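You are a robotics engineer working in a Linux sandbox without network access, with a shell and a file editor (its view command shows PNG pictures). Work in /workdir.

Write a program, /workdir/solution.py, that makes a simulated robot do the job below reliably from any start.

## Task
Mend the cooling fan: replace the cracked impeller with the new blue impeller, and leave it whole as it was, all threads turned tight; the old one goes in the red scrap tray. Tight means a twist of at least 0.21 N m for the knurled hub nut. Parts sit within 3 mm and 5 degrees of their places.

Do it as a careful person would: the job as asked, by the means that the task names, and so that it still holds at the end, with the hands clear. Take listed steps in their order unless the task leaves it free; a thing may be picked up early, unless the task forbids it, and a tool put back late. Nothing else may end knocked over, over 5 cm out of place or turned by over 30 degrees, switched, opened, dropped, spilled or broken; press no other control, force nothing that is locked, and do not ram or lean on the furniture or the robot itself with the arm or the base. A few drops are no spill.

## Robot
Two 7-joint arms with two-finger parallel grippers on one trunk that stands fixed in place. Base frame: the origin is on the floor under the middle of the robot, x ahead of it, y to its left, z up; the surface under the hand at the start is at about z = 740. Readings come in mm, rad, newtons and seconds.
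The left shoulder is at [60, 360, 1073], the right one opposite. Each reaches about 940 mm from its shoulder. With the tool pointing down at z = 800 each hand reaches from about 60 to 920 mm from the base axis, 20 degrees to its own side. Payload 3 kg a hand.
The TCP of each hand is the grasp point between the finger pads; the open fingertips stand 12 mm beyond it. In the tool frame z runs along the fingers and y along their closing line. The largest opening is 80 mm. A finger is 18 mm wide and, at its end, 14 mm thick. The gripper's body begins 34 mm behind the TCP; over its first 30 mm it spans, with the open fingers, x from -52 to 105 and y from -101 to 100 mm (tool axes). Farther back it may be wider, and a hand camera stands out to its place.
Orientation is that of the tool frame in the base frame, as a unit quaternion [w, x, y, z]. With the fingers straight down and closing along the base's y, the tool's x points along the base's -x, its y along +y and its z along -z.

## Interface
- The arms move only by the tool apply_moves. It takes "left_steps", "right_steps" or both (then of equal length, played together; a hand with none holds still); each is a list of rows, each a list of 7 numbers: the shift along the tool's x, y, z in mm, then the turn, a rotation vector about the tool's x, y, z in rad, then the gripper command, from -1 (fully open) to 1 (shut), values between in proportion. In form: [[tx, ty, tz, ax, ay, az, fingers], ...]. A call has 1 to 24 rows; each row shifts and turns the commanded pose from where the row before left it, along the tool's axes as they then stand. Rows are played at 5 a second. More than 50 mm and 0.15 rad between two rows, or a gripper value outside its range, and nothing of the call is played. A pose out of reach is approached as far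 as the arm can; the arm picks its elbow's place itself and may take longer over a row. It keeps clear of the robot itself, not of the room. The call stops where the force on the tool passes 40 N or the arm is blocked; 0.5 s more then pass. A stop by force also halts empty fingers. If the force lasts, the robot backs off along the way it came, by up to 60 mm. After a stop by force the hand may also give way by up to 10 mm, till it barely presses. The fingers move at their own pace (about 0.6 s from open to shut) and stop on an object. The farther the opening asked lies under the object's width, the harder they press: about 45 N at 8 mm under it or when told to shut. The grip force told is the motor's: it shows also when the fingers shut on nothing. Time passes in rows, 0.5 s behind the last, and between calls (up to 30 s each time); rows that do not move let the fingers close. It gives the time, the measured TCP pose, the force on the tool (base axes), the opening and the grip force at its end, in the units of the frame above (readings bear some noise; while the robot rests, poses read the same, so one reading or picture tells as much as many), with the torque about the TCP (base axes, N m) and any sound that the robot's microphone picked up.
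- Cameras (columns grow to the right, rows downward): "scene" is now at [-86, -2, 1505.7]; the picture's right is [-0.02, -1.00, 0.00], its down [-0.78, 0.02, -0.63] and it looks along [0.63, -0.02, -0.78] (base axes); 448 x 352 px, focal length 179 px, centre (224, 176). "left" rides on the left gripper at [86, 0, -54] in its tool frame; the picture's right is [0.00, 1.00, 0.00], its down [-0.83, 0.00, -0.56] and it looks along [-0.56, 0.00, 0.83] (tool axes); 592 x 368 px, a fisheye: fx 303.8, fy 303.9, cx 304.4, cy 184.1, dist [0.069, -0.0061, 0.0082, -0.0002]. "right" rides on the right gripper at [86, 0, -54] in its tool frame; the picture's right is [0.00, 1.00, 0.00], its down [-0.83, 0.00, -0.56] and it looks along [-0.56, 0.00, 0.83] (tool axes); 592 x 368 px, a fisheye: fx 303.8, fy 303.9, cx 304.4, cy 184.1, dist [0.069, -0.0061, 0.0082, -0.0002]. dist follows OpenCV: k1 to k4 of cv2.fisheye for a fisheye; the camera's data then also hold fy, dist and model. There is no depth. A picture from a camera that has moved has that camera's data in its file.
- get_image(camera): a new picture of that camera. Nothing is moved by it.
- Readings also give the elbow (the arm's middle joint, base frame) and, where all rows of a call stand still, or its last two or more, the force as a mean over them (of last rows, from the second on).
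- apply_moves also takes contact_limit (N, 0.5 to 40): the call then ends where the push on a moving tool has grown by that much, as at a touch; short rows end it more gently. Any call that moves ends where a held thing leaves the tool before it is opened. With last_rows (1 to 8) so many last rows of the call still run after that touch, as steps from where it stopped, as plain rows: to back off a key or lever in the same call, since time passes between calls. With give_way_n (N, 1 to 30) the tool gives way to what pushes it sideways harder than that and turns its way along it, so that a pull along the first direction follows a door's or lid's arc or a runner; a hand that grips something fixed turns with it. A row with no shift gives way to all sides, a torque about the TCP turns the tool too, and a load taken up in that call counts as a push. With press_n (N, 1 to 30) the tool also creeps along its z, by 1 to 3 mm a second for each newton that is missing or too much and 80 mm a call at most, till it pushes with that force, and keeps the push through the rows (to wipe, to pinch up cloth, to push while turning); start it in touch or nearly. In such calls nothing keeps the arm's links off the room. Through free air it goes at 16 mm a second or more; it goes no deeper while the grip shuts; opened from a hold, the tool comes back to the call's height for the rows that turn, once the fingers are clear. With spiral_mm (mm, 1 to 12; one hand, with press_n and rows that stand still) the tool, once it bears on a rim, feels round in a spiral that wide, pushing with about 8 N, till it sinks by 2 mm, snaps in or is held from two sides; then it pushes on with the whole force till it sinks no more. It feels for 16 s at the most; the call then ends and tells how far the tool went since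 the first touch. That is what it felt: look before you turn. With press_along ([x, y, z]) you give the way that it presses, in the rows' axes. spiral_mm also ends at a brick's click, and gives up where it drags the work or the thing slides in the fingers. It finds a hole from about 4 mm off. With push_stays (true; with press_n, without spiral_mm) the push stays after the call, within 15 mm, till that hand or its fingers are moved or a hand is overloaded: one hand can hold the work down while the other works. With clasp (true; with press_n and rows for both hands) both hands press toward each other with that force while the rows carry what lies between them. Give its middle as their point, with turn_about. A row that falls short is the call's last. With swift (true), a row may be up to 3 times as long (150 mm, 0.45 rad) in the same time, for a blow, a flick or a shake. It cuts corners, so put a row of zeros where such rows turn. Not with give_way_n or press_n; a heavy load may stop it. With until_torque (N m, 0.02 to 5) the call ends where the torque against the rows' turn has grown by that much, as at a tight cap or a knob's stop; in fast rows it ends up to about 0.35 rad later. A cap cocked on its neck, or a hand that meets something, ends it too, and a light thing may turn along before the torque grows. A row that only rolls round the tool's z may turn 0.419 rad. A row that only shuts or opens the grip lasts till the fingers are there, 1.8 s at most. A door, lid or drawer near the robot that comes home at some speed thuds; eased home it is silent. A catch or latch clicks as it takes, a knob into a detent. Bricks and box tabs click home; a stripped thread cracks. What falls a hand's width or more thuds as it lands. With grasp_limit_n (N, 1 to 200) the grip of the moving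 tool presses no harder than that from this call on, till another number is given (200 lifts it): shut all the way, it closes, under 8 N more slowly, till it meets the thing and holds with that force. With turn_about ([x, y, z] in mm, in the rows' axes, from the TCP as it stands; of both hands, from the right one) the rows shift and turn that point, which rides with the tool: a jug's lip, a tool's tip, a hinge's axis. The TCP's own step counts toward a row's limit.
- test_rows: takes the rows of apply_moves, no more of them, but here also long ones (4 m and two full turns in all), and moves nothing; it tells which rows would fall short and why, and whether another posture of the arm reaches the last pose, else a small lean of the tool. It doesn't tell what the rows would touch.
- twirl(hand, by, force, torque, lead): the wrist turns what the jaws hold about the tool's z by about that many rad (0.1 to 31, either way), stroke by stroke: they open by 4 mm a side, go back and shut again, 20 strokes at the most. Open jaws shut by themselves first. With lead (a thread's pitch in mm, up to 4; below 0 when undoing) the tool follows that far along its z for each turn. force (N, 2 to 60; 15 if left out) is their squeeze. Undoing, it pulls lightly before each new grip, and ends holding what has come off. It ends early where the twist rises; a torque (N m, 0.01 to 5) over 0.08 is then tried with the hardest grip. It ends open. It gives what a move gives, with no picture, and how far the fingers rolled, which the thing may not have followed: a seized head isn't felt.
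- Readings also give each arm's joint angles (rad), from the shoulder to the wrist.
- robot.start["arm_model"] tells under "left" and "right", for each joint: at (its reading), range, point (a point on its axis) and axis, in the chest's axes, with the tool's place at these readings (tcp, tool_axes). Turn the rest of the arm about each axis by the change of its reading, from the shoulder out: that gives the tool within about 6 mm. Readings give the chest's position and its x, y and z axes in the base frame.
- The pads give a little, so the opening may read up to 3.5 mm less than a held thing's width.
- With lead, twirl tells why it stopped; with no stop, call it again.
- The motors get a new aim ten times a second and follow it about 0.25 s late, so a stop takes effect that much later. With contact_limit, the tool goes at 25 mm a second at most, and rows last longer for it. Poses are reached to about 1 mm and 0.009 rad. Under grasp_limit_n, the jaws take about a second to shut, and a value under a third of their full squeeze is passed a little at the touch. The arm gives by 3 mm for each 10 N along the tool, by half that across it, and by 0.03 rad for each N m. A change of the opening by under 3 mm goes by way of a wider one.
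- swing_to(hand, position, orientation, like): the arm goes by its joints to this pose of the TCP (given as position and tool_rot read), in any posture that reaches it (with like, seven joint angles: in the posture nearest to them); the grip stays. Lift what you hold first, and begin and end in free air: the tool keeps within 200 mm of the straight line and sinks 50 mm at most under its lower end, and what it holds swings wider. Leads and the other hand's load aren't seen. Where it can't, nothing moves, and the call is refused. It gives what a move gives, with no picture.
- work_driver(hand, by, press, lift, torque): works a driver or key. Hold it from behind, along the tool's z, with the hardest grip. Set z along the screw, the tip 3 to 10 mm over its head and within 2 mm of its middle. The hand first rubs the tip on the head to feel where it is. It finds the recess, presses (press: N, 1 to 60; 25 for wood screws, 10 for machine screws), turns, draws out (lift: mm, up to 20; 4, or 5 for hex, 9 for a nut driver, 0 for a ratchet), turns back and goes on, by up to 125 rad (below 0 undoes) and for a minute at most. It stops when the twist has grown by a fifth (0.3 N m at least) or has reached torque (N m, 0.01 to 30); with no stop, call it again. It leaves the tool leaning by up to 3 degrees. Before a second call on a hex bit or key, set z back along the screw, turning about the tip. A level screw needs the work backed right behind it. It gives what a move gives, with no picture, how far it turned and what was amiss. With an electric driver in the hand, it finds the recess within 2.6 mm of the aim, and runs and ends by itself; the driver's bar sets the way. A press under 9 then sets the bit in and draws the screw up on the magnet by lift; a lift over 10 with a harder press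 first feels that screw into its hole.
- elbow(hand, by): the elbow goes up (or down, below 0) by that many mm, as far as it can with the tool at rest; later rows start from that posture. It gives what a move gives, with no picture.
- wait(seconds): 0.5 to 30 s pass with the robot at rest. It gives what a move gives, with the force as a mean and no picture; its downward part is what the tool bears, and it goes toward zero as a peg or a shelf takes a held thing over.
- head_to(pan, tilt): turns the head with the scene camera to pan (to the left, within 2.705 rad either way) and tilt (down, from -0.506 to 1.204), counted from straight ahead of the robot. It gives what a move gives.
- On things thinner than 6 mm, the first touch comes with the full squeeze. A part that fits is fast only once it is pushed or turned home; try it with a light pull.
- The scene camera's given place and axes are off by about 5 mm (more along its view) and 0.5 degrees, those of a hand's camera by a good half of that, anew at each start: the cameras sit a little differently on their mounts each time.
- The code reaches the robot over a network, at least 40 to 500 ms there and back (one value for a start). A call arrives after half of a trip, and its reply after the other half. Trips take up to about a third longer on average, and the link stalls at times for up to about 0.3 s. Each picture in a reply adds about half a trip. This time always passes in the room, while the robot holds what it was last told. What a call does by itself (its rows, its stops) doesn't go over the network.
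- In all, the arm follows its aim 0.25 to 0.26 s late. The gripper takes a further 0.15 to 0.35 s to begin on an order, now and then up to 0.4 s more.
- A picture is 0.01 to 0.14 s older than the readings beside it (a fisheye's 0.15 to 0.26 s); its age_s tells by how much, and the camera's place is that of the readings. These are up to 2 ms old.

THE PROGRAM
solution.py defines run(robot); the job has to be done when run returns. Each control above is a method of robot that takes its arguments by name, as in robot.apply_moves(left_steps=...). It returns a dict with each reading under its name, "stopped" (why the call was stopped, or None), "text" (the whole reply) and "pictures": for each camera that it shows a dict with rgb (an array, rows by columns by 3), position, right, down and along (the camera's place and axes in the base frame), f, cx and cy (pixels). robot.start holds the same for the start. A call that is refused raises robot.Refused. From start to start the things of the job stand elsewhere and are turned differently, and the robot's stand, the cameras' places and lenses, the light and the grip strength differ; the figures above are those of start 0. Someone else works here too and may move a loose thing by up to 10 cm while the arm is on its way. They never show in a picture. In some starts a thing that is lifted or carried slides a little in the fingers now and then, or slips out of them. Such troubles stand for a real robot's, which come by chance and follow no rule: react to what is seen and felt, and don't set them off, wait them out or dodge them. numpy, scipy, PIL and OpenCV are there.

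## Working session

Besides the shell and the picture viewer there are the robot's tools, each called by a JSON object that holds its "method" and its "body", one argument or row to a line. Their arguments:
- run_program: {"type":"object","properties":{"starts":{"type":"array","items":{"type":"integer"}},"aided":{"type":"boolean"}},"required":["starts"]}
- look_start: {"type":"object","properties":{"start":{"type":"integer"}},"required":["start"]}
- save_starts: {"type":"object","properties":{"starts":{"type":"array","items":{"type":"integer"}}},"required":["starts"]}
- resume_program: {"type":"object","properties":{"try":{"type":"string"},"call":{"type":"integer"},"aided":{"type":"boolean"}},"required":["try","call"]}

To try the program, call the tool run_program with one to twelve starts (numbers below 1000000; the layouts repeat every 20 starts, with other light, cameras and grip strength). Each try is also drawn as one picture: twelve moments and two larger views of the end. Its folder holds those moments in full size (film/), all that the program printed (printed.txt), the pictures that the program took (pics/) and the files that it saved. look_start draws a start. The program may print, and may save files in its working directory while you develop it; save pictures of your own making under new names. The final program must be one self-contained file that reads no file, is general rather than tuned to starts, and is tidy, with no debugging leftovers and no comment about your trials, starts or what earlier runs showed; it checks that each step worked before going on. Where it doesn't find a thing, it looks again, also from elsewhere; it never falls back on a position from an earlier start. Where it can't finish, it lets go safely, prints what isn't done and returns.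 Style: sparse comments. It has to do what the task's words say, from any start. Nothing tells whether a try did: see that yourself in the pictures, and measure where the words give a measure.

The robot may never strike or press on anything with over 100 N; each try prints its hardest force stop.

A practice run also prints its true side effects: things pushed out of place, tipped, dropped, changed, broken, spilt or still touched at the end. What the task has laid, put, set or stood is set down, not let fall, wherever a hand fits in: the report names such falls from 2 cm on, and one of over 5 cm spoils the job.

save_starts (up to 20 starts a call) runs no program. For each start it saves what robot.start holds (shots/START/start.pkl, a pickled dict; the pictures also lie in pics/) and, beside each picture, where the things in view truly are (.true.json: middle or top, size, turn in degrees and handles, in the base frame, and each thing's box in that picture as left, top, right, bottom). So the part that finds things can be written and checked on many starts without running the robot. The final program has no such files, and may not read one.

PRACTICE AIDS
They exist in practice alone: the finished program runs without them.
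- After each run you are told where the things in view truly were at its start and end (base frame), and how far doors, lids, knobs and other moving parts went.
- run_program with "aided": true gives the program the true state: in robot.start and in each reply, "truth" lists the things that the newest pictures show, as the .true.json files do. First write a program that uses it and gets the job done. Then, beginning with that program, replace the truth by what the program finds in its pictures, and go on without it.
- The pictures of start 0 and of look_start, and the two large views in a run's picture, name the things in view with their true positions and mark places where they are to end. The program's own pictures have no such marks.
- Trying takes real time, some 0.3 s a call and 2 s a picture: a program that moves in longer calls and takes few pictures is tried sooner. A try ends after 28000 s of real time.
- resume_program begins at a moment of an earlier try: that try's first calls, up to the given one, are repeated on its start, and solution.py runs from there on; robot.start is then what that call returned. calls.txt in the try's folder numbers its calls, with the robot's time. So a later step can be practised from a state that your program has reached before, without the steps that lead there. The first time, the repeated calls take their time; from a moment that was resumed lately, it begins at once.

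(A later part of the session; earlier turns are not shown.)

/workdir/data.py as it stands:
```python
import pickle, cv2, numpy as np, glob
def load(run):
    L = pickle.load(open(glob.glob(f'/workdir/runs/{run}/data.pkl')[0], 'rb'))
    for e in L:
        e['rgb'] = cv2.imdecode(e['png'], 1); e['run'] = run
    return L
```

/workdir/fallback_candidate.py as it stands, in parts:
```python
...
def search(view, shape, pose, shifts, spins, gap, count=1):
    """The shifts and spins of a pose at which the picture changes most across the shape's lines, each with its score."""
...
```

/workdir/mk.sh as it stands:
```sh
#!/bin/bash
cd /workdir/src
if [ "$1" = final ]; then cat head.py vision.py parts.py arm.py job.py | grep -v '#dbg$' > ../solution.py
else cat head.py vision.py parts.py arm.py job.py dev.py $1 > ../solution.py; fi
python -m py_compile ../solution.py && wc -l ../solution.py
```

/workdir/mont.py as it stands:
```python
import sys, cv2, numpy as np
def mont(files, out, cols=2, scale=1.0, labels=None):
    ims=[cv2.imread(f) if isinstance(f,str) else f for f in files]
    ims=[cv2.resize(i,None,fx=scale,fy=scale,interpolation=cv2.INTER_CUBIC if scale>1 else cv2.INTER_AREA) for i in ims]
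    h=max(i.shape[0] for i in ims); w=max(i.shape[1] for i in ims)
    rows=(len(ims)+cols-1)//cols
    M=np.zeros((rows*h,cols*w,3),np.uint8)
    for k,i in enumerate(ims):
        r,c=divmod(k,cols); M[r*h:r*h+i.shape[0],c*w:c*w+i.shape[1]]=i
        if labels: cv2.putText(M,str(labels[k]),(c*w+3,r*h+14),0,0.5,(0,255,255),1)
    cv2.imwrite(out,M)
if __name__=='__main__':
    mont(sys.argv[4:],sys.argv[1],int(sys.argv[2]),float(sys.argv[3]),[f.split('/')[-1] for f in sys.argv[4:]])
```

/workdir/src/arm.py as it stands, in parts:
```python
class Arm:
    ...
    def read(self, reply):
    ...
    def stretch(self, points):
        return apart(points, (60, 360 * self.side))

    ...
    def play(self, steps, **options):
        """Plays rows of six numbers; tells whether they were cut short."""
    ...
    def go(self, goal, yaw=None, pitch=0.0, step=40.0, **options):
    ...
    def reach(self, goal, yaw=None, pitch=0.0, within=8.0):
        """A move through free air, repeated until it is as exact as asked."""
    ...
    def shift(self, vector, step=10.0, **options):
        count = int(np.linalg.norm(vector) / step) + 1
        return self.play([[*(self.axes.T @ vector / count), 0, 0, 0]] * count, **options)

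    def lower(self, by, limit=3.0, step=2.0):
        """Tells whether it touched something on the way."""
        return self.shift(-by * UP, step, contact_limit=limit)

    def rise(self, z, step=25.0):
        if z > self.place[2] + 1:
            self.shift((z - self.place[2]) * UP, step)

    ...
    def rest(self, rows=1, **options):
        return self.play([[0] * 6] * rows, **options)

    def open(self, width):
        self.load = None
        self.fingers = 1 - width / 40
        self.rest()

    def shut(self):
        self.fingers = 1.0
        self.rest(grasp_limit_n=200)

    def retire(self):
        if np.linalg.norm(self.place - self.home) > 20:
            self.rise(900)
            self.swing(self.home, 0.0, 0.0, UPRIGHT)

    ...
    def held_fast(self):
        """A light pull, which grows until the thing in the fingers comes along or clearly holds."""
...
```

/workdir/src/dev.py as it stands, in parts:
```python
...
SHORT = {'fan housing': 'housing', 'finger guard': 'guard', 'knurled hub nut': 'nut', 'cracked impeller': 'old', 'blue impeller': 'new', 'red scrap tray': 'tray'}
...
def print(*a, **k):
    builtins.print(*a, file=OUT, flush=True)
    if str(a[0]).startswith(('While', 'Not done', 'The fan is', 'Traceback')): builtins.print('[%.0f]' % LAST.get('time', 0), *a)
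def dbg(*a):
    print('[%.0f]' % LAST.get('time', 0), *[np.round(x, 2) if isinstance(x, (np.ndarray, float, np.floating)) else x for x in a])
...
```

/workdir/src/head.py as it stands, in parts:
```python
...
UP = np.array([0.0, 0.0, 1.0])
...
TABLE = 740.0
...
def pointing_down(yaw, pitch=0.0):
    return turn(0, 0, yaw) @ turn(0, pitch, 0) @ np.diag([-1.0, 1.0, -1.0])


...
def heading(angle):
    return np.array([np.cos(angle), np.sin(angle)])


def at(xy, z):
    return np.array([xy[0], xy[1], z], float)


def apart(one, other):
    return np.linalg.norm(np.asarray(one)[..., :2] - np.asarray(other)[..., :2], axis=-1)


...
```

```bash
cd /workdir && cat runs/035_start20/log.txt | cut -c1-220
```

```text
===== 6 at once
[144] preloaded [-0.1  0.   0. ] F [2.38 0.66 0.08] T [0.08 0.01 0.06] grip 47.2 H [-5.1 -0.4  7.8] 96.32 754.9 
[145]  pull [-0.6 -0.5  3.2] F [ 0.5 -0.5 -9.5] T [ 0.04 -0.1  -0.01] grip 47.1 H [-6.  -0.3  9.3] 96.32 754.9 
   ## left 146.1 [480.6   3.8 839.6] heard: pop
[146]  pull [ 0.4 -0.1 12.6] F [ 0.4 -0.9 -1.5] T [0.03 0.01 0.  ] grip 46.9 H [-5.7 -1.2 10.5] 96.22 754.9 heard: pop
[150] down [-0.3 -0.2  2.9] F [0.8 0.6 0. ] T [ 0.02 -0.01 -0.01] grip 46.9 H [ 0.  -1.2  1.4] 96.22 755.0 
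[152]   pull 1.0 [ 0.36  1.2  -0.02]
[154]   pull 1.0 [-0.1   0.32  0.12]
[155]   pull 2.2 [ 0.2   0.07 -0.63]
[156]   pull 3.1 [ 0.01  0.14 -0.59]
fast False
[163] touch True 90.3
===== away
[168] preloaded [0.1 0.  0. ] F [ 1.5   0.11 -0.37] T [0.01 0.01 0.  ] grip 47.2 H [-3.6 -2.3  9.4] 91.9 754.8 
[168]  pull [0.8 0.3 1.8] F [ 0.8 -0.1 -0.8] T [0.01 0.01 0.01] grip 47.6 H [-3.3 -3.1  9.3] 91.9 754.8 
[169]  pull [1.6 0.2 2.8] F [-0.2  0.5 -0.4] T [-0.02 -0.04 -0.01] grip 47.4 H [-3.5 -2.6  9.8] 91.9 754.8 
[170]  pull [2.3 0.4 4.5] F [-0.2  0.4 -0.6] T [-0.01  0.   -0.01] grip 46.8 H [-3.1 -2.8  9.8] 91.9 754.8 
[171]  pull [2.2 0.3 5.5] F [ 0.9 -0.2 -1.8] T [ 0.03 -0.01 -0.04] grip 47.4 H [-2.4 -2.7  8.7] 91.9 754.8 
[172]  pull [3.7 0.7 7.6] F [-0.5 -1.2 -0.8] T [-0.03  0.05  0.  ] grip 47.0 H [-3.5 -2.8  9.2] 91.9 754.8 
[173]  pull [3.5 0.4 8.4] F [-0.2  0.4 -0.9] T [ 0.01 -0.03  0.01] grip 47.3 H [-3.1 -2.8  8.8] 91.9 754.8 
[173]  pull [4.5 0.7 9.7] F [-0.8  0.4 -0.9] T [-0.03  0.   -0.01] grip 46.7 H [-2.6 -3.7  9.7] 91.9 754.8 
[174]  pull [ 5.6 -0.3 11.6] F [-0.7 -0.3 -0.6] T [-0.02 -0.01  0.  ] grip 47.0 H [-3.3 -2.8 10.7] 91.9 754.8 
   ## left 178.0 [480.8   4.3 824. ] heard: snap
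[178] down [ 0.8  0.4 -1.3] F [0.8 0.2 0.9] T [-0.1  -0.08  0.02] grip 46.8 H [-0.3  0.1 -0.5] 91.9 754.8 heard: snap
[181]   pull 0.0 [-0.69  0.22 -2.59]
[182]   pull 0.0 [-0.17  0.27 -5.97]
fast True
[190] touch True 88.5
===== heavy
   ## right 191.8 [388.8   4.5 756.3] stopped in row 1 (right hand): the force on the tool passed its limit at 40 N (the readings are from after the stop); the commanded pose is now the measured one
[199] preloaded [ 0.2 -0.1 -0.2] F [1.16 0.24 0.26] T [-0.28  0.13  0.05] grip 47.3 H [-3.8 -5.6 23.7] 90.6 754.8 
[201]  pull [1.4 0.5 0. ] F [-0.1 -0.8 -0.3] T [ 0.09 -0.08  0.  ] grip 46.5 H [-4.8 -7.9 25.5] 90.5 754.8 
[202]  pull [ 1.7 -0.1  1. ] F [-0.6 -0.6 -3.2] T [0.01 0.05 0.02] grip 46.6 H [-4.4 -6.2 24.4] 90.5 754.8 
   ## left 203.2 [479.7   5.1 828.4] heard: pop
[203]  pull [0.8 0.6 4. ] F [ 0.5  0.6 -0.2] T [0. 0. 0.] grip 46.7 H [-3.7 -6.9 24.1] 90.5 754.8 heard: pop
   ## left 206.0 [479.1   3.8 824.5] heard: snap
[206] down [ 0.2 -0.7  0.1] F [0.4 0.5 1. ] T [-0.28 -0.09  0.02] grip 46.6 H [-0.1 -1.1  2.4] 91.0 754.8 heard: snap
[209]   pull 0.0 [-0.06  0.4  -2.54]
[210]   pull 0.0 [-0.16 -0.34 -6.17]
fast True
[218] touch True 88.8
===== plain
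[223] preloaded [0.4 0.2 0. ] F [ 2.48  0.8  -0.02] T [-0.17  0.09  0.01] grip 47.3 H [-5.8 -0.7  9.8] 90.41 754.8 
[224]  pull [0.4 0.2 0. ] F [ 2.7 -0.7 -3.6] T [-0.19  0.05  0.01] grip 47.1 H [-5.3 -0.8  9.5] 90.41 754.8 
[225]  pull [0.5 0.1 0.1] F [ 2.9  0.  -5.9] T [ 0.03 -0.07 -0.07] grip 47.0 H [-5.1  0.2  9.9] 90.31 754.8 
[226]  pull [0.2 0.3 0.8] F [ 1.1  0.6 -7.3] T [ 0.02 -0.11  0.  ] grip 46.9 H [-4.2 -0.2  8.8] 89.91 754.8 
[227]  pull [ 0.3 -0.9  3.4] F [ 0.8 -0.1 -8.2] T [ 0.01 -0.02  0.  ] grip 46.8 H [-4.4 -0.4  9.1] 89.71 754.8 
   ## left 227.5 [478.9   3.9 829.8] heard: pop
[228]  pull [ 0.5 -0.7  4.4] F [ 0.6  0.5 -1.6] T [-0.01  0.03  0.01] grip 47.1 H [-3.5 -0.1  8.5] 89.71 754.8 heard: pop
   ## left 230.7 [479.2   4.5 825.3] heard: snap
[231] down [ 0.8 -0.1 -0.1] F [ 3.5 -0.7 -2.5] T [-0.03 -0.14 -0.05] grip 46.9 H [-2.6 -0.3  2.5] 90.01 755.1 heard: snap
[234]   pull 0.2 [-0.78  0.25 -2.26]
[235]   pull 0.2 [-0.36 -0.48 -6.17]
fast True
[243] touch True 89.1
===== toward
[248] preloaded [0.4 0.  0. ] F [2.67 0.49 0.45] T [0.16 0.   0.15] grip 46.6 H [-3.1  0.   7.8] 91.3 754.7 
[249]  pull [0.4 0.1 0. ] F [ 4.5 -0.4 -0.7] T [ 0.03 -0.01  0.01] grip 47.2 H [-3.3 -1.4  8.4] 91.3 754.7 
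[249]  pull [-0.5  0.4  1.1] F [ 5.8 -0.9 -1.8] T [-0.08 -0.13  0.03] grip 47.0 H [-4.8 -1.2  7.9] 91.5 754.7 
[250]  pull [-1.4  0.3  1.9] F [ 4.7 -0.3 -3.2] T [-0.07 -0.13  0.11] grip 47.4 H [-4.7 -0.7  8.9] 91.5 754.7 
[251]  pull [-2.7  0.9  3.1] F [ 4.  -0.9 -6.4] T [-0.1  -0.15  0.08] grip 47.0 H [-4.7 -1.3  8.4] 91.7 754.7 
[252]  pull [-3.4  0.9  4.4] F [ 3.6 -1.3 -7.1] T [-0.11 -0.09  0.06] grip 47.0 H [-4.7 -2.1  8.5] 91.8 754.7 
[253]  pull [-4.1  0.6  5. ] F [ 2.4 -0.6 -8.2] T [-0.01 -0.09  0.02] grip 47.1 H [-3.7 -0.2  7.7] 91.8 754.7 
   ## left 253.6 [473.6   5.  834.3] heard: pop
[254]  pull [-5.1 -0.2  9.8] F [-0.7 -0.4 -0.4] T [ 0.01  0.   -0.01] grip 47.7 H [-1.5  0.3  0.9] 91.6 754.7 heard: pop
   ## left 256.9 [478.7   5.5 824.6] heard: snap
[257] down [0.  0.3 0.1] F [0.7 0.4 0.5] T [ 0.07 -0.07  0.08] grip 47.3 H [-0.2  0.7  0.4] 91.6 754.7 heard: snap
[260]   pull 0.0 [-0.25  0.1  -2.95]
[261]   pull 0.1 [-0.03  0.   -6.4 ]
fast True
[268] touch True 88.4
===== 10 at once
[273] preloaded [0.6 0.1 0. ] F [2.6  0.75 0.2 ] T [ 0.2  -0.11 -0.09] grip 46.8 H [-4.1  0.2  5. ] 90.0 755.1 
   ## left 273.4 [477.5   5.3 835.4] heard: pop
[273]  pull [-0.8  0.4  9.8] F [ 0.2 -0.6 -0.4] T [-0.03  0.   -0.02] grip 47.2 H [-2.5 -0.3  4.6] 88.6 754.7 heard: pop
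   ## left 276.9 [480.1   5.7 825.6] heard: snap
[277] down [1.8 0.8 0. ] F [2.9 1.5 0. ] T [ 0.17 -0.02 -0.01] grip 46.8 H [-1.7 -0.7  1.4] 88.71 754.8 heard: snap
[280]   pull 0.1 [-0.11  0.01 -2.57]
[281]   pull 0.1 [-0.06 -0.13 -5.45]
fast True
[289] touch True 86.9
```

```bash
cd /workdir && python - <<'E'
from data import *
from mont import mont
import numpy as np
best=[]
for run in ('027_start13','027_start9','027_start2','027_start0'):
    L=load(run)
    for i,e in enumerate(L):
        if e['camera']=='scene' or 'housing' not in e['truth']: continue
        c=np.array(e['truth']['housing']['centre']); v=c-e['position']
        el=np.degrees(np.arctan2(-v[2],np.hypot(*v[:2])))
        x,y,z=[v@e[k] for k in ('right','down','along')]
        th=np.arctan2(np.hypot(x,y),z); u=304+304*th*x/np.hypot(x,y); w=184+304*th*y/np.hypot(x,y)
        if 0<u<592 and 0<w<368: best.append((el,run,i,e['rgb'][...,::-1].copy()))
best.sort(key=lambda b:b[0])
print([b[:3] for b in best[:8]])
mont([(255*(b[3]/255.)**0.5).astype(np.uint8) for b in best[:4]],'v/m.png',2,1.2)
E
```

```text
[(np.float64(10.35392793457501), '027_start13', 52), (np.float64(15.74414063418941), '027_start0', 32), (np.float64(16.694635580806064), '027_start9', 39), (np.float64(17.99593559294049), '027_start13', 54), (np.float64(18.020671722022932), '027_start13', 53), (np.float64(21.178372980452988), '027_start13', 51), (np.float64(21.179639647495048), '027_start2', 51), (np.float64(21.368887254562456), '027_start9', 46)]
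```

View /workdir/v/m.png

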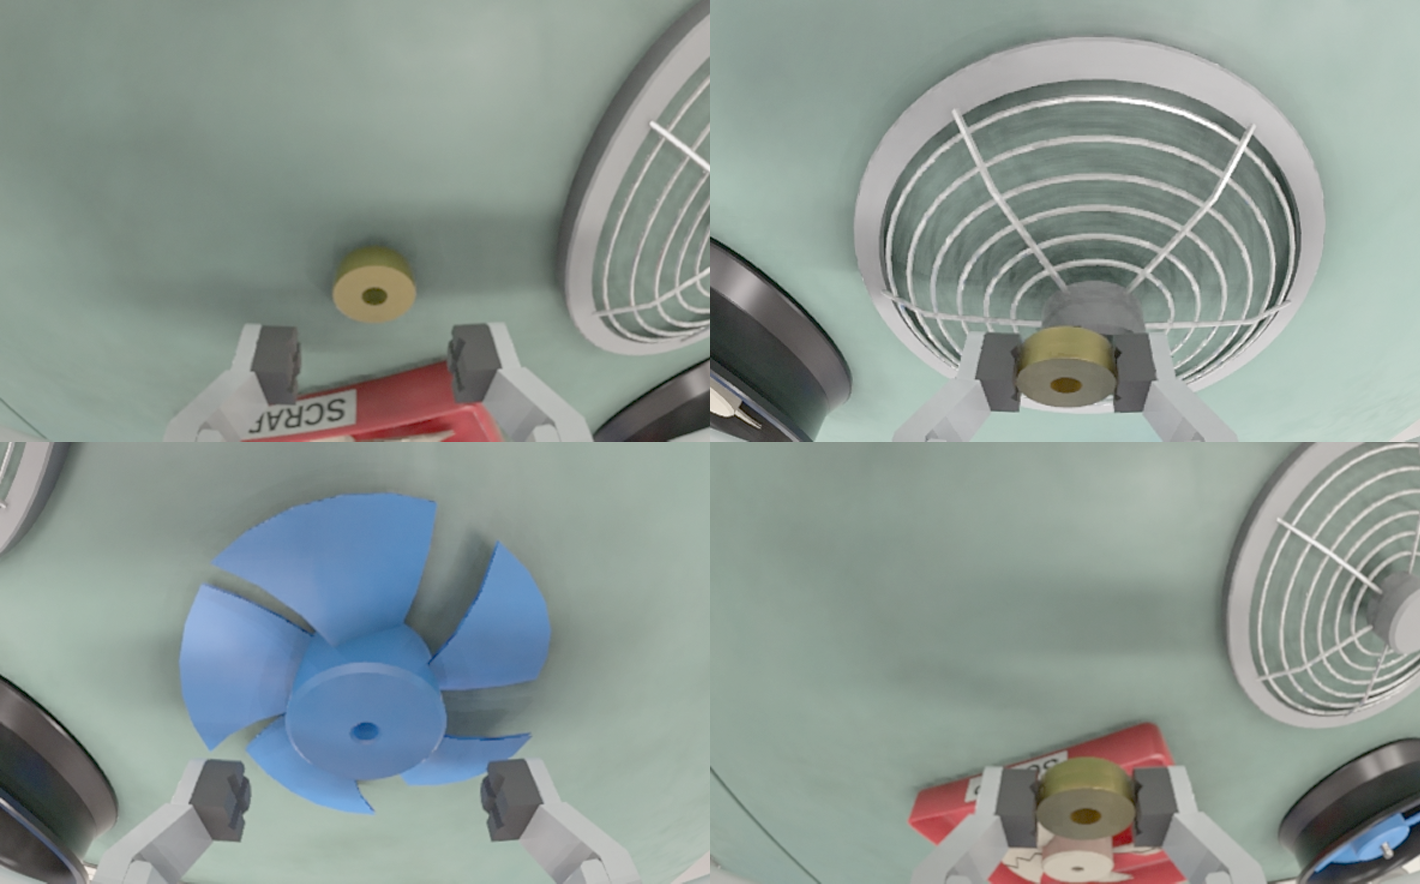

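```bash
cd /workdir && cat > src/x4.py <<'E'
def run(robot):
    robot.start['pictures'] = {n: {k: np.ones(3) for k in ('right', 'down', 'along', 'position')} for n in ('left', 'right')}
    arm, helper = Arm(robot, 'left'), Arm(robot, 'right')
    arm.fingers = helper.fingers = 1.0
    angle, pitch = np.pi, np.radians(48)
    out = at(heading(angle), 0)
    def truth():
        return {SHORT[t['name']]: t for t in robot.get_image(camera='right')['truth'] if t['name'] in SHORT and 'centre' in t}
    def show(tag):
        h = truth().get('housing')
        dbg(tag, (arm.place - at(fan, z0)).round(1), 'F', arm.force.round(1), 'T', np.array(arm.reply['left_ft_torque']), 'H', np.array(arm.reply['right_wrist_force']), apart(arm.reply['right_position'], fan), arm.reply['right_position'][2], h and (np.round(h['centre'] - at(fan, 770)), h['tilt'], h['foot_top_z']), arm.heard)
    def pull(steps):
        for v in steps:
            arm.play([[*(arm.axes.T @ v), 0, 0, 0]]); show(' pull')
            if 'pop' in arm.heard: return True
    def beside(o, up): return at(fan + o * heading(angle), TABLE + up)
    try:
        fan = arm.place[:2].copy()
        for name, deep, width, up, push, steps in (('plain', 0, 0, 17, 3, [1.5 * UP] * 8), ('deep', 1, 0, 17, 3, [1.5 * UP] * 8), ('away', 0, 0, 17, 3, [1.5 * UP - 0.7 * out] * 8), ('high', 0, 0, 22, 3, [1.5 * UP] * 8),
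                                                   ('open', 0, 70, 17, 3, [1.5 * UP] * 8), ('deep again', 1, 0, 17, 3, [1.5 * UP] * 8), ('plain again', 0, 0, 17, 3, [1.5 * UP] * 8)):
            print('=====', name)
            helper.rest(); helper.go(beside(104, up + 2), None, pitch); helper.open(width) if width else helper.shut()
            arm.open(50); fan = np.array(truth()['guard']['centre'][:2], float); arm.reach(at(fan, 827), within=0.5)
            if deep: dbg('deep touch', arm.lower(12, 3), arm.place[2], arm.force)
            else: arm.reach(at(fan, 825), within=0.5)
            arm.shut(); arm.rest(); z0 = arm.place[2]; fan = arm.place[:2].copy()
            helper.go(beside(100, up), None, pitch, contact_limit=4)
            dbg('touch', helper.go(beside(70, up), None, pitch, 2, contact_limit=push), apart(helper.place, fan), helper.place[2])
            arm.rest(); show('start'); pull(steps)
            helper.rest(); helper.go(beside(104, up + 2), None, pitch)
            for k in range(3):
                arm.rest(); T = truth(); arm.shift(at(np.array(T['housing']['centre'][:2]) - T['guard']['centre'][:2], 0)); arm.lower(20, 12)
                if arm.held_fast(): break
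            else: print('not clipped'); break
    except Exception: print(traceback.format_exc())
E
./mk.sh x4.py
```

```text
1076 ../solution.py
```

{"method": "resume_program", "body": {
  "try": "033_start20",
  "call": 95,
  "aided": true
}}

```text
start 20: the program ran to its end; ended at 335 s after 234 calls; force stops 0; side effects: fr guard is still touched; picture: runs/036_start20/film.png
truly, at the start (base frame, mm): fan housing middle [479.0, 3.0, 770.0], turned -108.0 degrees; blue impeller middle [591.0, 336.0, 756.0], turned -85.0 degrees; knurled hub nut middle [479.0, 3.0, 795.0], turned -108.0 degrees; finger guard middle [479.0, 3.0, 808.0], turned -108.0 degrees; cracked impeller middle [479.0, 3.0, 772.0], turned -108.0 degrees; red scrap tray top [592.0, -272.0, 744.0], turned -99.0 degrees; red scrap tray middle [592.0, -272.0, 754.0], turned -99.0 degrees
truly, at the end (base frame, mm): fan housing middle [493.0, 6.0, 770.0], turned -108.0 degrees; blue impeller middle [591.0, 336.0, 756.0], turned -85.0 degrees; knurled hub nut middle [493.0, 6.0, 795.0], turned -108.0 degrees; finger guard middle [493.0, 6.0, 808.0], turned -108.0 degrees; cracked impeller middle [493.0, 6.0, 772.0], turned -108.0 degrees; red scrap tray top [592.0, -272.0, 744.0], turned -99.0 degrees; red scrap tray middle [592.0, -272.0, 754.0], turned -99.0 degrees; leaflet middle [851.0, 11.0, 873.0], turned -80.0 degrees
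```

```bash
cd /workdir && cat runs/036_start20/log.txt | grep -v "   pull\|##.*heard" | cut -c1-220
```

```text
===== plain
[153] touch True 94.7 756.5
[154] start [0.2 0.1 0. ] F [1.8 1.2 0.5] T [0.37 0.07 0.06] H [ 0.4  0.8 -0.2] 94.9 756.5 (array([1., 0., 0.]), 0, [740.0, 799.0]) 
[155]  pull [ 0.1  0.2 -0.2] F [ 0.9  0.2 -4.8] T [-0.2   0.06  0.02] H [-0.7  0.   0.8] 95.1 756.6 (array([-0.,  0.,  0.]), 0, [740.0, 799.0]) 
[156]  pull [0.1 0.3 0. ] F [ 1.3 -0.1 -8.4] T [-0.02 -0.06  0.  ] H [-0.8 -0.4  0.5] 94.9 756.7 (array([1., 0., 0.]), 0, [740.0, 800.0]) 
[157]  pull [0.3 0.  4.5] F [-0.7 -0.7 -1. ] T [-0.03  0.01  0.01] H [-0.2  0.4 -0.5] 94.8 756.5 (array([1., 0., 0.]), 0, [740.0, 799.0]) heard: pop
===== deep
[175] deep touch True 822.8 [-0.4  0.   1.6]
[180] touch True 95.1 757.1
[181] start [0.1 0.1 0. ] F [0.3 0.8 0.3] T [ 0.38 -0.05  0.01] H [0.1 0.9 0.4] 95.3 757.1 (array([0., 0., 0.]), 0, [740.0, 799.0]) 
[182]  pull [0.  0.1 0. ] F [ 0.1 -0.9 -2.9] T [ 0.29 -0.11 -0.01] H [ 0.5  0.3 -0.6] 95.4 757.2 (array([-1.,  0.,  0.]), 0, [740.0, 799.0]) 
[183]  pull [1.  0.4 0.4] F [ 0.7  0.1 -7.3] T [0.02 0.   0.03] H [-0.7  0.  -0.7] 95.1 757.0 (array([0., 0., 0.]), 0, [740.0, 800.0]) 
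[184]  pull [0.1 0.5 5.2] F [-0.4  0.2 -1.1] T [-0.01  0.04  0.02] H [ 0.1 -0.1 -0.1] 95.2 757.1 (array([0., 0., 0.]), 0, [740.0, 799.0]) heard: pop
===== away
[205] touch True 94.5 757.5
[206] start [0.2 0.2 0. ] F [1.  0.8 0.9] T [ 0.36 -0.02  0.14] H [ 0.3 -0.3 -0.6] 94.6 757.5 (array([ 0., -0.,  0.]), 0, [740.0, 799.0]) 
[207]  pull [0.4 0.2 0. ] F [-1.1 -1.2 -2.9] T [-0.17  0.   -0.01] H [ 0.1 -0.6  0.2] 94.6 757.6 (array([1., 1., 0.]), 0, [740.0, 799.0]) 
[208]  pull [1.5 0.7 0.3] F [-0.4 -0.2 -8.5] T [-0.01  0.    0.02] H [-0.1  0.4  0.6] 94.6 757.5 (array([2., 1., 0.]), 0, [740.0, 800.0]) 
[209]  pull [2.9 0.8 2.3] F [ 0.5 -0.4 -8.7] T [-0.02 -0.02 -0.04] H [ 0.5 -0.8 -0.8] 94.6 757.5 (array([3., 1., 2.]), 0, [742.0, 802.0]) 
[210]  pull [2.7 0.7 3.7] F [ 0.7  0.  -8. ] T [ 0.01 -0.02  0.01] H [-0.3  0.6 -0.4] 94.6 757.5 (array([3., 1., 3.]), 0, [744.0, 803.0]) 
[211]  pull [3.7 0.7 5.8] F [ 0.4 -0.1 -8.7] T [0.   0.01 0.01] H [-0.4 -0.1 -0.2] 94.6 757.5 (array([4., 1., 5.]), 0, [746.0, 805.0]) 
[212]  pull [3.8 0.6 7.5] F [-0.6 -0.3 -8.2] T [ 0.   -0.02  0.01] H [-0.5  0.5  0.7] 94.6 757.6 (array([4., 1., 7.]), 0, [747.0, 807.0]) 
[213]  pull [ 4.8 -0.1  8.9] F [-0.6  0.1 -8. ] T [0.01 0.   0.  ] H [-0.5 -0.1 -0.2] 94.5 757.5 (array([ 5., -0.,  9.]), 0, [749.0, 809.0]) 
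[214]  pull [ 5.4  0.3 10. ] F [-0.5 -0.3 -7.8] T [ 0.   -0.01  0.  ] H [ 0.  -0.3  0.5] 94.6 757.5 (array([ 6.,  1., 10.]), 0, [750.0, 810.0]) 
===== high
[234] touch True 92.4 761.8
[235] start [0.3 0.1 0. ] F [1.5 0.7 0.3] T [-0.12 -0.05  0.14] H [-0.6 -0.6 -0.1] 92.6 761.8 (array([ 1., -0.,  0.]), 0, [740.0, 799.0]) 
[236]  pull [0.1 0.2 0. ] F [ 0.3  0.8 -3.1] T [-0.17  0.   -0.13] H [-2.5 -0.1 -0.1] 92.8 761.8 (array([-0., -0.,  0.]), 0, [740.0, 799.0]) 
[237]  pull [0.3 0.3 0.3] F [ 0.2 -0.4 -8.4] T [-0.02 -0.05 -0.03] H [-0.4 -0.3 -0.3] 92.5 761.9 (array([1., 1., 0.]), 0, [740.0, 800.0]) 
[238]  pull [0.2 0.5 1.1] F [ 0.3 -0.4 -8.3] T [-0.05  0.02 -0.03] H [ 0.1  0.1 -0.3] 92.4 761.8 (array([1., 1., 1.]), 0, [741.0, 801.0]) 
[239]  pull [ 0.7 -0.6  5.9] F [-0.4  0.8 -1.2] T [-0.03  0.    0.01] H [-1.8 -0.3 -0.2] 92.4 761.7 (array([ 1., -0.,  0.]), 0, [740.0, 799.0]) heard: pop
===== open
[262] touch True 86.3 757.0
[262] start [0.2 0.2 0. ] F [0.8 0.6 0.2] T [ 0.16 -0.04  0.01] H [-0.3  0.7 -0.2] 86.4 757.0 (array([-0.,  0.,  0.]), 0, [740.0, 799.0]) 
[264]  pull [0.2 0.2 0.1] F [ 2.1  0.  -3.5] T [-0.12 -0.01 -0.06] H [-1.2 -0.2  0.5] 86.4 757.0 (array([-0.,  0.,  0.]), 0, [740.0, 799.0]) 
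[265]  pull [0.  0.3 0.1] F [ 1.  -0.9 -7.6] T [ 0.04 -0.03  0.03] H [-1.3  0.6 -0.3] 86.4 757.0 (array([-0.,  0.,  0.]), 0, [740.0, 799.0]) 
[266]  pull [ 0.3 -0.3  1.2] F [ 0.8  1.  -8.8] T [ 0.06 -0.06 -0.03] H [-0.1 -0.6  0.4] 86.4 757.2 (array([-0.,  0.,  1.]), 0, [740.0, 801.0]) 
[267]  pull [-0.1  0.   3.2] F [ 0.6 -0.4 -9.5] T [ 0.04 -0.08  0.02] H [-0.5  0.5  0.6] 86.4 757.2 (array([-0.,  0.,  3.]), 1, [741.0, 804.0]) 
[268]  pull [0.1 0.3 5. ] F [ 1.  -0.8 -8.3] T [-0.01 -0.1   0.02] H [-1.3  0.7  0.1] 86.4 757.2 (array([1., 0., 4.]), 1, [742.0, 807.0]) 
[269]  pull [0.3 0.4 7. ] F [ 0.6 -0.9 -9.6] T [-0.05 -0.16  0.01] H [-0.5 -0.2  1.9] 86.5 757.3 (array([2., 0., 7.]), 2, [743.0, 810.0]) 
[270]  pull [ 0.7 -0.4  7.4] F [ 0.7  0.2 -9.4] T [ 0.06 -0.08 -0.04] H [ 0.1 -0.9  0.7] 86.4 757.0 (array([2., 0., 7.]), 2, [744.0, 810.0]) 
[271]  pull [-0.1  0.  12.2] F [ 0.1 -0.4 -1. ] T [-0.02 -0.03 -0.03] H [-0.5 -0.1 -0.5] 86.3 757.0 (array([3., 0., 0.]), 0, [740.0, 799.0]) heard: pop
===== deep again
[289] deep touch True 823.1 [ 0.4 -0.4  0.2]
[294] touch True 93.1 757.1
[295] start [0.2 0.  0. ] F [1.3 0.6 0.1] T [-0.31  0.03 -0.02] H [0.8 0.2 0.5] 93.3 757.1 (array([2., 0., 0.]), 0, [740.0, 799.0]) 
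[296]  pull [-0.1  0.2  0. ] F [ 0.1 -0.4 -3.9] T [0.01 0.04 0.04] H [-1.1  0.3  1.5] 93.5 757.2 (array([1., 0., 0.]), 0, [740.0, 799.0]) 
[297]  pull [-0.1  0.3  0.2] F [ 1.2 -0.8 -7. ] T [ 0.01 -0.07  0.03] H [-0.3  0.4  1. ] 93.3 757.2 (array([1., 0., 0.]), 0, [740.0, 800.0]) 
[298]  pull [ 0.7 -0.9  4.5] F [ 0.6 -0.6 -0.7] T [0.   0.03 0.  ] H [ 0.8 -0.4  0.5] 93.3 757.2 (array([2., 0., 0.]), 0, [740.0, 799.0]) heard: pop
===== plain again
[322] touch True 94.5 757.6
[323] start [ 0.2 -0.1  0. ] F [0.8 0.9 0.6] T [ 0.37 -0.06  0.06] H [-0.8  0.9 -0.1] 94.7 757.5 (array([-0.,  0.,  0.]), 0, [740.0, 799.0]) 
[324]  pull [0. 0. 0.] F [-0.1  0.7 -1.9] T [ 0.09 -0.05  0.02] H [-0.9 -0.3  0. ] 94.7 757.7 (array([-0.,  0.,  0.]), 0, [740.0, 799.0]) 
[325]  pull [0.  0.4 0.1] F [ 0.9  0.2 -7.8] T [ 0.01  0.01 -0.04] H [-1.1  0.1  0.9] 94.7 757.7 (array([-0.,  0.,  0.]), 0, [740.0, 800.0]) 
[326]  pull [0.9 0.2 4.8] F [ 0.4  0.2 -1.8] T [-0.03  0.02  0.01] H [0.6 0.2 0. ] 94.5 757.5 (array([-0.,  0.,  0.]), 0, [740.0, 799.0]) heard: pop
```

```bash
cd /workdir && python - <<'E'
s=open('src/x4.py').read()
a=s.index("for name, deep"); b=s.index("            print('=====', name)")
s=s[:a]+"""for name, deep, width, up, push, steps in (('10', 1, 0, 17, 3, [10 * UP]), ('10', 0, 0, 17, 3, [10 * UP]), ('10 gap 2', 1, 0, 17, -2, [10 * UP]), ('10 gap 2', 0, 0, 17, -2, [10 * UP]), ('15 gap 2', 1, 0, 17, -2, [15 * UP]), ('10 gap 4', 1, 0, 17, -4, [10 * UP]), ('15 gap 4', 1, 0, 17, -4, [15 * UP]),
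                ('10 high', 1, 0, 21, 3, [10 * UP]), ('6', 1, 0, 17, 3, [6 * UP]), ('6', 0, 0, 17, 3, [6 * UP]), ('10', 1, 0, 17, 3, [10 * UP]), ('20 gap 9', 1, 0, 17, -9, [20 * UP])):
"""+s[b:]
s=s.replace("contact_limit=push), apart(helper.place, fan), helper.place[2])","contact_limit=3), apart(helper.place, fan), helper.place[2])\n            if push < 0: helper.shift(-push * out)")
open('src/x4.py','w').write(s)
E
./mk.sh x4.py
```

```text
1077 ../solution.py
```

{"method": "resume_program", "body": {
  "try": "033_start20",
  "call": 95,
  "aided": true
}}

```text
start 20: the program ran to its end; ended at 436 s after 314 calls; force stops 0; side effects: fr guard is still touched; picture: runs/037_start20/film.png
truly, at the start (base frame, mm): fan housing middle [479.0, 3.0, 770.0], turned -108.0 degrees; blue impeller middle [591.0, 336.0, 756.0], turned -85.0 degrees; knurled hub nut middle [479.0, 3.0, 795.0], turned -108.0 degrees; finger guard middle [479.0, 3.0, 808.0], turned -108.0 degrees; cracked impeller middle [479.0, 3.0, 772.0], turned -108.0 degrees; red scrap tray top [592.0, -272.0, 744.0], turned -99.0 degrees; red scrap tray middle [592.0, -272.0, 754.0], turned -99.0 degrees
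truly, at the end (base frame, mm): fan housing middle [481.0, 12.0, 770.0], turned -108.0 degrees; blue impeller middle [591.0, 336.0, 756.0], turned -85.0 degrees; knurled hub nut middle [481.0, 12.0, 795.0], turned -108.0 degrees; finger guard middle [481.0, 12.0, 808.0], turned -109.0 degrees; cracked impeller middle [481.0, 12.0, 772.0], turned -108.0 degrees; red scrap tray top [592.0, -272.0, 744.0], turned -99.0 degrees; red scrap tray middle [592.0, -272.0, 754.0], turned -99.0 degrees; leaflet middle [851.0, 11.0, 873.0], turned -80.0 degrees
```

```bash
cd /workdir && cat runs/037_start20/log.txt | grep -v "   pull\|##.*heard\| start " | cut -c1-220
```

```text
===== 10
[146] deep touch True 822.9 [-0.5 -1.1  0.4]
[150] touch True 95.8 756.8
[152]  pull [ 0.4  0.3 10.2] F [-0.1  0.1 -1.3] T [0.05 0.02 0.02] H [ 0.   0.4 -0.3] 96.1 756.9 (array([-1.,  0.,  0.]), 0, [740.0, 799.0]) heard: pop
===== 10
[175] touch True 94.7 756.3
[177]  pull [ 0.  -0.5  9.7] F [-0.6 -0.1 -0.7] T [-0.03  0.    0.  ] H [-0.2  0.   1.1] 95.0 756.6 (array([0., 0., 0.]), 0, [740.0, 799.0]) heard: pop
===== 10 gap 2
[196] deep touch True 822.9 [0.6 0.2 0.5]
[201] touch True 94.9 757.0
[204]  pull [0.5 0.3 6.8] F [ 0.1  0.6 -9.8] T [-0.01 -0.14 -0.01] H [-0.7  0.5  2. ] 96.7 756.7 (array([1., 0., 7.]), 1, [745.0, 808.0]) 
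===== 10 gap 2
[227] touch True 95.1 756.4
[230]  pull [ 0.  -0.7  9.6] F [ 0.7 -0.1 -0.1] T [-0.01  0.03  0.01] H [-0.3  0.5  0.1] 97.2 756.3 (array([0., 1., 0.]), 0, [740.0, 799.0]) heard: pop
===== 15 gap 2
[246] deep touch True 822.8 [-0.3  0.3 -0.5]
[251] touch True 94.0 757.1
[253]  pull [ 0.2  0.  14.8] F [-0.2 -0.4 -1. ] T [-0.02  0.04 -0.01] H [-0.3 -0.1 -1.2] 95.7 757.0 (array([1., 2., 0.]), 0, [740.0, 799.0]) heard: pop
===== 10 gap 4
[276] deep touch True 823.1 [-0.9 -0.1  0.4]
[281] touch True 94.9 756.9
[284]  pull [ 1.1 -1.2 13.6] F [-0.1  0.1  0.2] T [0.01 0.03 0.03] H [ 0.3 -0.6 -1.1] 99.6 756.7 (array([ 0., -0.,  0.]), 0, [740.0, 799.0]) heard: pop
===== 15 gap 4
[301] deep touch True 822.9 [-0.5 -0.2  1.2]
[306] touch True 94.5 756.4
[309]  pull [ 1.3 -0.2 17.7] F [-0.3 -0.2  0. ] T [ 0.    0.03 -0.03] H [0.  0.1 0.3] 98.6 757.4 (array([3., 1., 0.]), 0, [740.0, 800.0]) heard: pop
===== 10 high
[327] deep touch True 823.0 [ 0.2 -0.6  0.9]
[333] touch True 93.2 761.6
[335]  pull [-0.3  0.5  9.9] F [-0.4  0.  -0.5] T [ 0.   -0.01  0.03] H [-0.4 -1.1 -0.3] 93.5 761.8 (array([-0.,  1.,  0.]), 0, [740.0, 799.0]) heard: pop
===== 6
[352] deep touch True 822.9 [ 0.9  0.  -0.7]
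[357] touch True 96.31 755.8
[359]  pull [0.9 0.5 6.4] F [-0.3  0.5 -0.6] T [ 0.02 -0.02 -0.02] H [-0.8 -0.1  1.5] 96.5 756.0 (array([-0.,  0.,  0.]), 0, [740.0, 799.0]) heard: pop
===== 6
[378] touch True 94.11 757.2
[380]  pull [ 0.3 -0.1  6.4] F [ 0.1 -0.4  0. ] T [0.05 0.01 0.  ] H [-1.2  1.2  3. ] 94.3 756.8 (array([1., 1., 0.]), 0, [740.0, 799.0]) heard: pop
===== 10
[396] deep touch True 823.1 [0.1 0.2 0.3]
[400] touch True 94.4 757.5
[402]  pull [-0.3 -0.9 10.5] F [-0.1  0.4 -1. ] T [ 0.01 -0.01  0.03] H [-1.3 -0.4  1.8] 94.7 757.4 (array([0., 1., 0.]), 0, [740.0, 799.0]) heard: pop
===== 20 gap 9
[420] deep touch True 822.8 [-0.9 -0.3  0.5]
[425] touch True 94.4 757.8
[428]  pull [-0.2  0.1 19.9] F [-0.1 -1.1 -8.5] T [ 0.   -0.02 -0.02] H [0.2 0.1 0.5] 103.5 757.5 (array([ 0.,  0., 19.]), 0, [759.0, 819.0]) 
```

```bash
cd /workdir && head -c 1800 runs/032_start0/log.txt; tail -25 runs/032_start0/solution.py
```

```text
def run(robot):
    P = builtins.print
    R, L = Arm(robot, 'right'), Arm(robot, 'left'); R.retire(); L.retire()
    P(R.reply['right_joint angles'], L.reply['left_joint angles'])
    def rows_for(arm, way):
        rows, place, yaw, pitch, axes = [], arm.place, arm.yaw, arm.pitch, arm.axes
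        for goal, y, p, n in way:
            for s in np.arange(1, n + 1) / n:
                after = pointing_down(yaw + (y - yaw) * s, pitch + (p - pitch) * s)
                rows.append([float(v) for v in (*(axes.T @ (goal - place) / n), *Rotation.from_matrix(axes.T @ after).as_rotvec(), 1)]); axes = after
            place, yaw, pitch = goal, y, p
        return rows
    first = True
    for fan in ((470, 0), (500, 31), (500, -60), (540, 53), (560, -50), (612, -16), (660, 49), (750, 100), (750, -100)):
        fan = np.array(fan, float); line = []
        for a in range(155, 270, 10):
            angle = np.radians(a); pitch = np.radians(48)
            way = [(at(fan + out * heading(angle), TABLE + up), angle, p, n) for out, up, p, n in ((200, 160, 0.3, 12), (150, 80, pitch, 4), (104, 18, pitch, 4), (92, 14, pitch, 1))]
            t = robot.test_rows(right_steps=rows_for(R, way))
            if first or (a == 175 and fan[0] == 470): P({k: str(v)[:500] for k, v in t.items()}); first = False
            txt = t['text']
            import re
            m = re.search(r'row (\d+)', txt)
            line.append('%s%s' % (m.group(1), 'B' if 'body' in txt else 'J' if 'joint' in txt else 'S' if 'stretch' in txt else 'O' if 'other arm' in txt else '?') if m else 'ok')
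        P(fan, ' '.join('%4s' % x for x in line))
```

```bash
cd /workdir && cat runs/032_start0/printed.txt | cut -c1-700
```

```text
[-0.089, -0.262, -0.164, 2.677, -0.061, 0.721, -0.206] [-0.101, -0.257, -0.157, 2.677, -0.056, 0.719, -0.211]
{'stopped': 'None', 'text': 'every row is in reach', 'every row is in reach': '', 'truth': "[{'name': 'fan housing', 'centre': [479.0, 3.0, 770.0], 'size': [172.0, 172.0, 59.0], 'yaw': -108.0, 'tilt': 0, 'foot_top_z': [740.0, 799.0]}, {'name': 'blue impeller', 'centre': [591.0, 336.0, 756.0], 'size': [137.0, 137.0, 32.0], 'yaw': -85.0, 'tilt': 0, 'foot_top_z': [740.0, 772.0]}, {'name': 'knurled hub nut', 'centre': [479.0, 3.0, 795.0], 'size': [28.0, 28.0, 14.0], 'yaw': -108.0, 'tilt': 0, 'foot_top_z': [788.0, 802.0]}, {'name': 'finger guard', 'centre': [479.0, 3.0, 808.0], 'size': [181", 'pictures': '{}'}
{'stopped': 'None', 'text': 'every row is in reach', 'every row is in reach': '', 'truth': "[{'name': 'fan housing', 'centre': [479.0, 3.0, 770.0], 'size': [172.0, 172.0, 59.0], 'yaw': -108.0, 'tilt': 0, 'foot_top_z': [740.0, 799.0]}, {'name': 'blue impeller', 'centre': [591.0, 336.0, 756.0], 'size': [137.0, 137.0, 32.0], 'yaw': -85.0, 'tilt': 0, 'foot_top_z': [740.0, 772.0]}, {'name': 'knurled hub nut', 'centre': [479.0, 3.0, 795.0], 'size': [28.0, 28.0, 14.0], 'yaw': -108.0, 'tilt': 0, 'foot_top_z': [788.0, 802.0]}, {'name': 'finger guard', 'centre': [479.0, 3.0, 808.0], 'size': [181", 'pictures': '{}'}
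[470.   0.]   ok   ok   ok   ok   ok   ok  15J  13?  14J  16J   ok  16J
[500.  31.]   ok   ok   ok   ok   ok   ok   ok   ok   ok   ok   ok   ok
[500. -60.]   ok   ok   ok   ok   ok   ok  13?  14J  14B   ok   ok  13J
[540.  53.]   ok   ok   ok   ok   ok   ok   ok   ok   ok   ok   ok   ok
[560. -50.]   ok   ok   ok   ok   ok   ok   ok   ok   ok   ok   ok  13J
[612. -16.]   ok   ok   ok   ok   ok   ok   ok   ok   ok   ok   ok  13J
[660.  49.]   ok   ok   ok   ok   ok   ok   ok   ok   ok   ok   ok  14J
[750. 100.]   ok   ok   ok   ok   ok   ok   ok   ok   ok   ok  16J  12J
[ 750. -100.]   ok   ok   ok   ok   ok   ok   ok   ok   ok  16J  12J  12J
```

```bash
cd /workdir && cat > src/x5.py <<'E'
def run(robot):
    import re
    P = builtins.print
    L, R = Arm(robot, 'left'), Arm(robot, 'right'); R.retire(); L.retire()
    fan = np.array([t for t in robot.start['truth'] if t['name'] == 'fan housing'][0]['centre'][:2])
    arm, helper = sorted((L, R), key=lambda a: a.stretch(fan))
    def rows_for(arm, way):
        rows, place, yaw, pitch, axes = [], arm.place, arm.yaw, arm.pitch, arm.axes
        for goal, y, p, n in way:
            for s in np.arange(1, n + 1) / n:
                after = pointing_down(yaw + (y - yaw) * s, pitch + (p - pitch) * s)
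                rows.append([float(v) for v in (*(axes.T @ (goal - place) / n), *Rotation.from_matrix(axes.T @ after).as_rotvec(), 1)]); axes = after
            place, yaw, pitch = goal, y, p
        return rows
    S = np.radians(48)
    WAYS = [((230, 120, 160, 0.3), (170, 0, 90, S)), ((200, 160, 140, 0.6), (160, 0, 70, S)), ((170, 200, 120, S), (160, 0, 70, S)), ((160, 250, 140, 0.3), (160, 0, 70, S)), ((200, 250, 120, 0.5), (170, 60, 75, S)), ((140, 300, 140, 0.0), (160, 90, 75, S))]
    arm.reach(at(fan, 870), 0.0)
    for k in (-15, 0, 15, 30):
        angle = np.pi + helper.side * np.radians(k)
        arm.reach(at(fan, 860), angle - np.pi * (1 + arm.side)); arm.reach(at(fan, 823))
        yaw = angle - np.pi * (1 + helper.side); line = []
        for w in WAYS:
            way = [(at(fan + out * heading(angle) + (0, aside * helper.side), TABLE + up), yaw, p, n) for (out, aside, up, p), n in zip((*w, (130, 0, 55, S), (104, 0, 20, S), (90, 0, 16, S)), (13, 5, 2, 2, 1))]
            txt = robot.test_rows(**{helper.name + '_steps': rows_for(helper, way)})['text']
            m = re.search(r'row (\d+)', txt)
            line.append('%s%s' % (m.group(1), 'B' if 'body' in txt else 'O' if 'other arm' in txt else 'J' if 'joint' in txt else 'S' if 'stretch' in txt else '?') if m else 'ok')
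        print(fan, helper.name, '%4d' % np.degrees(angle), ' '.join('%4s' % x for x in line))
        arm.rise(860)
E
./mk.sh x5.py
```

```text
1069 ../solution.py
```

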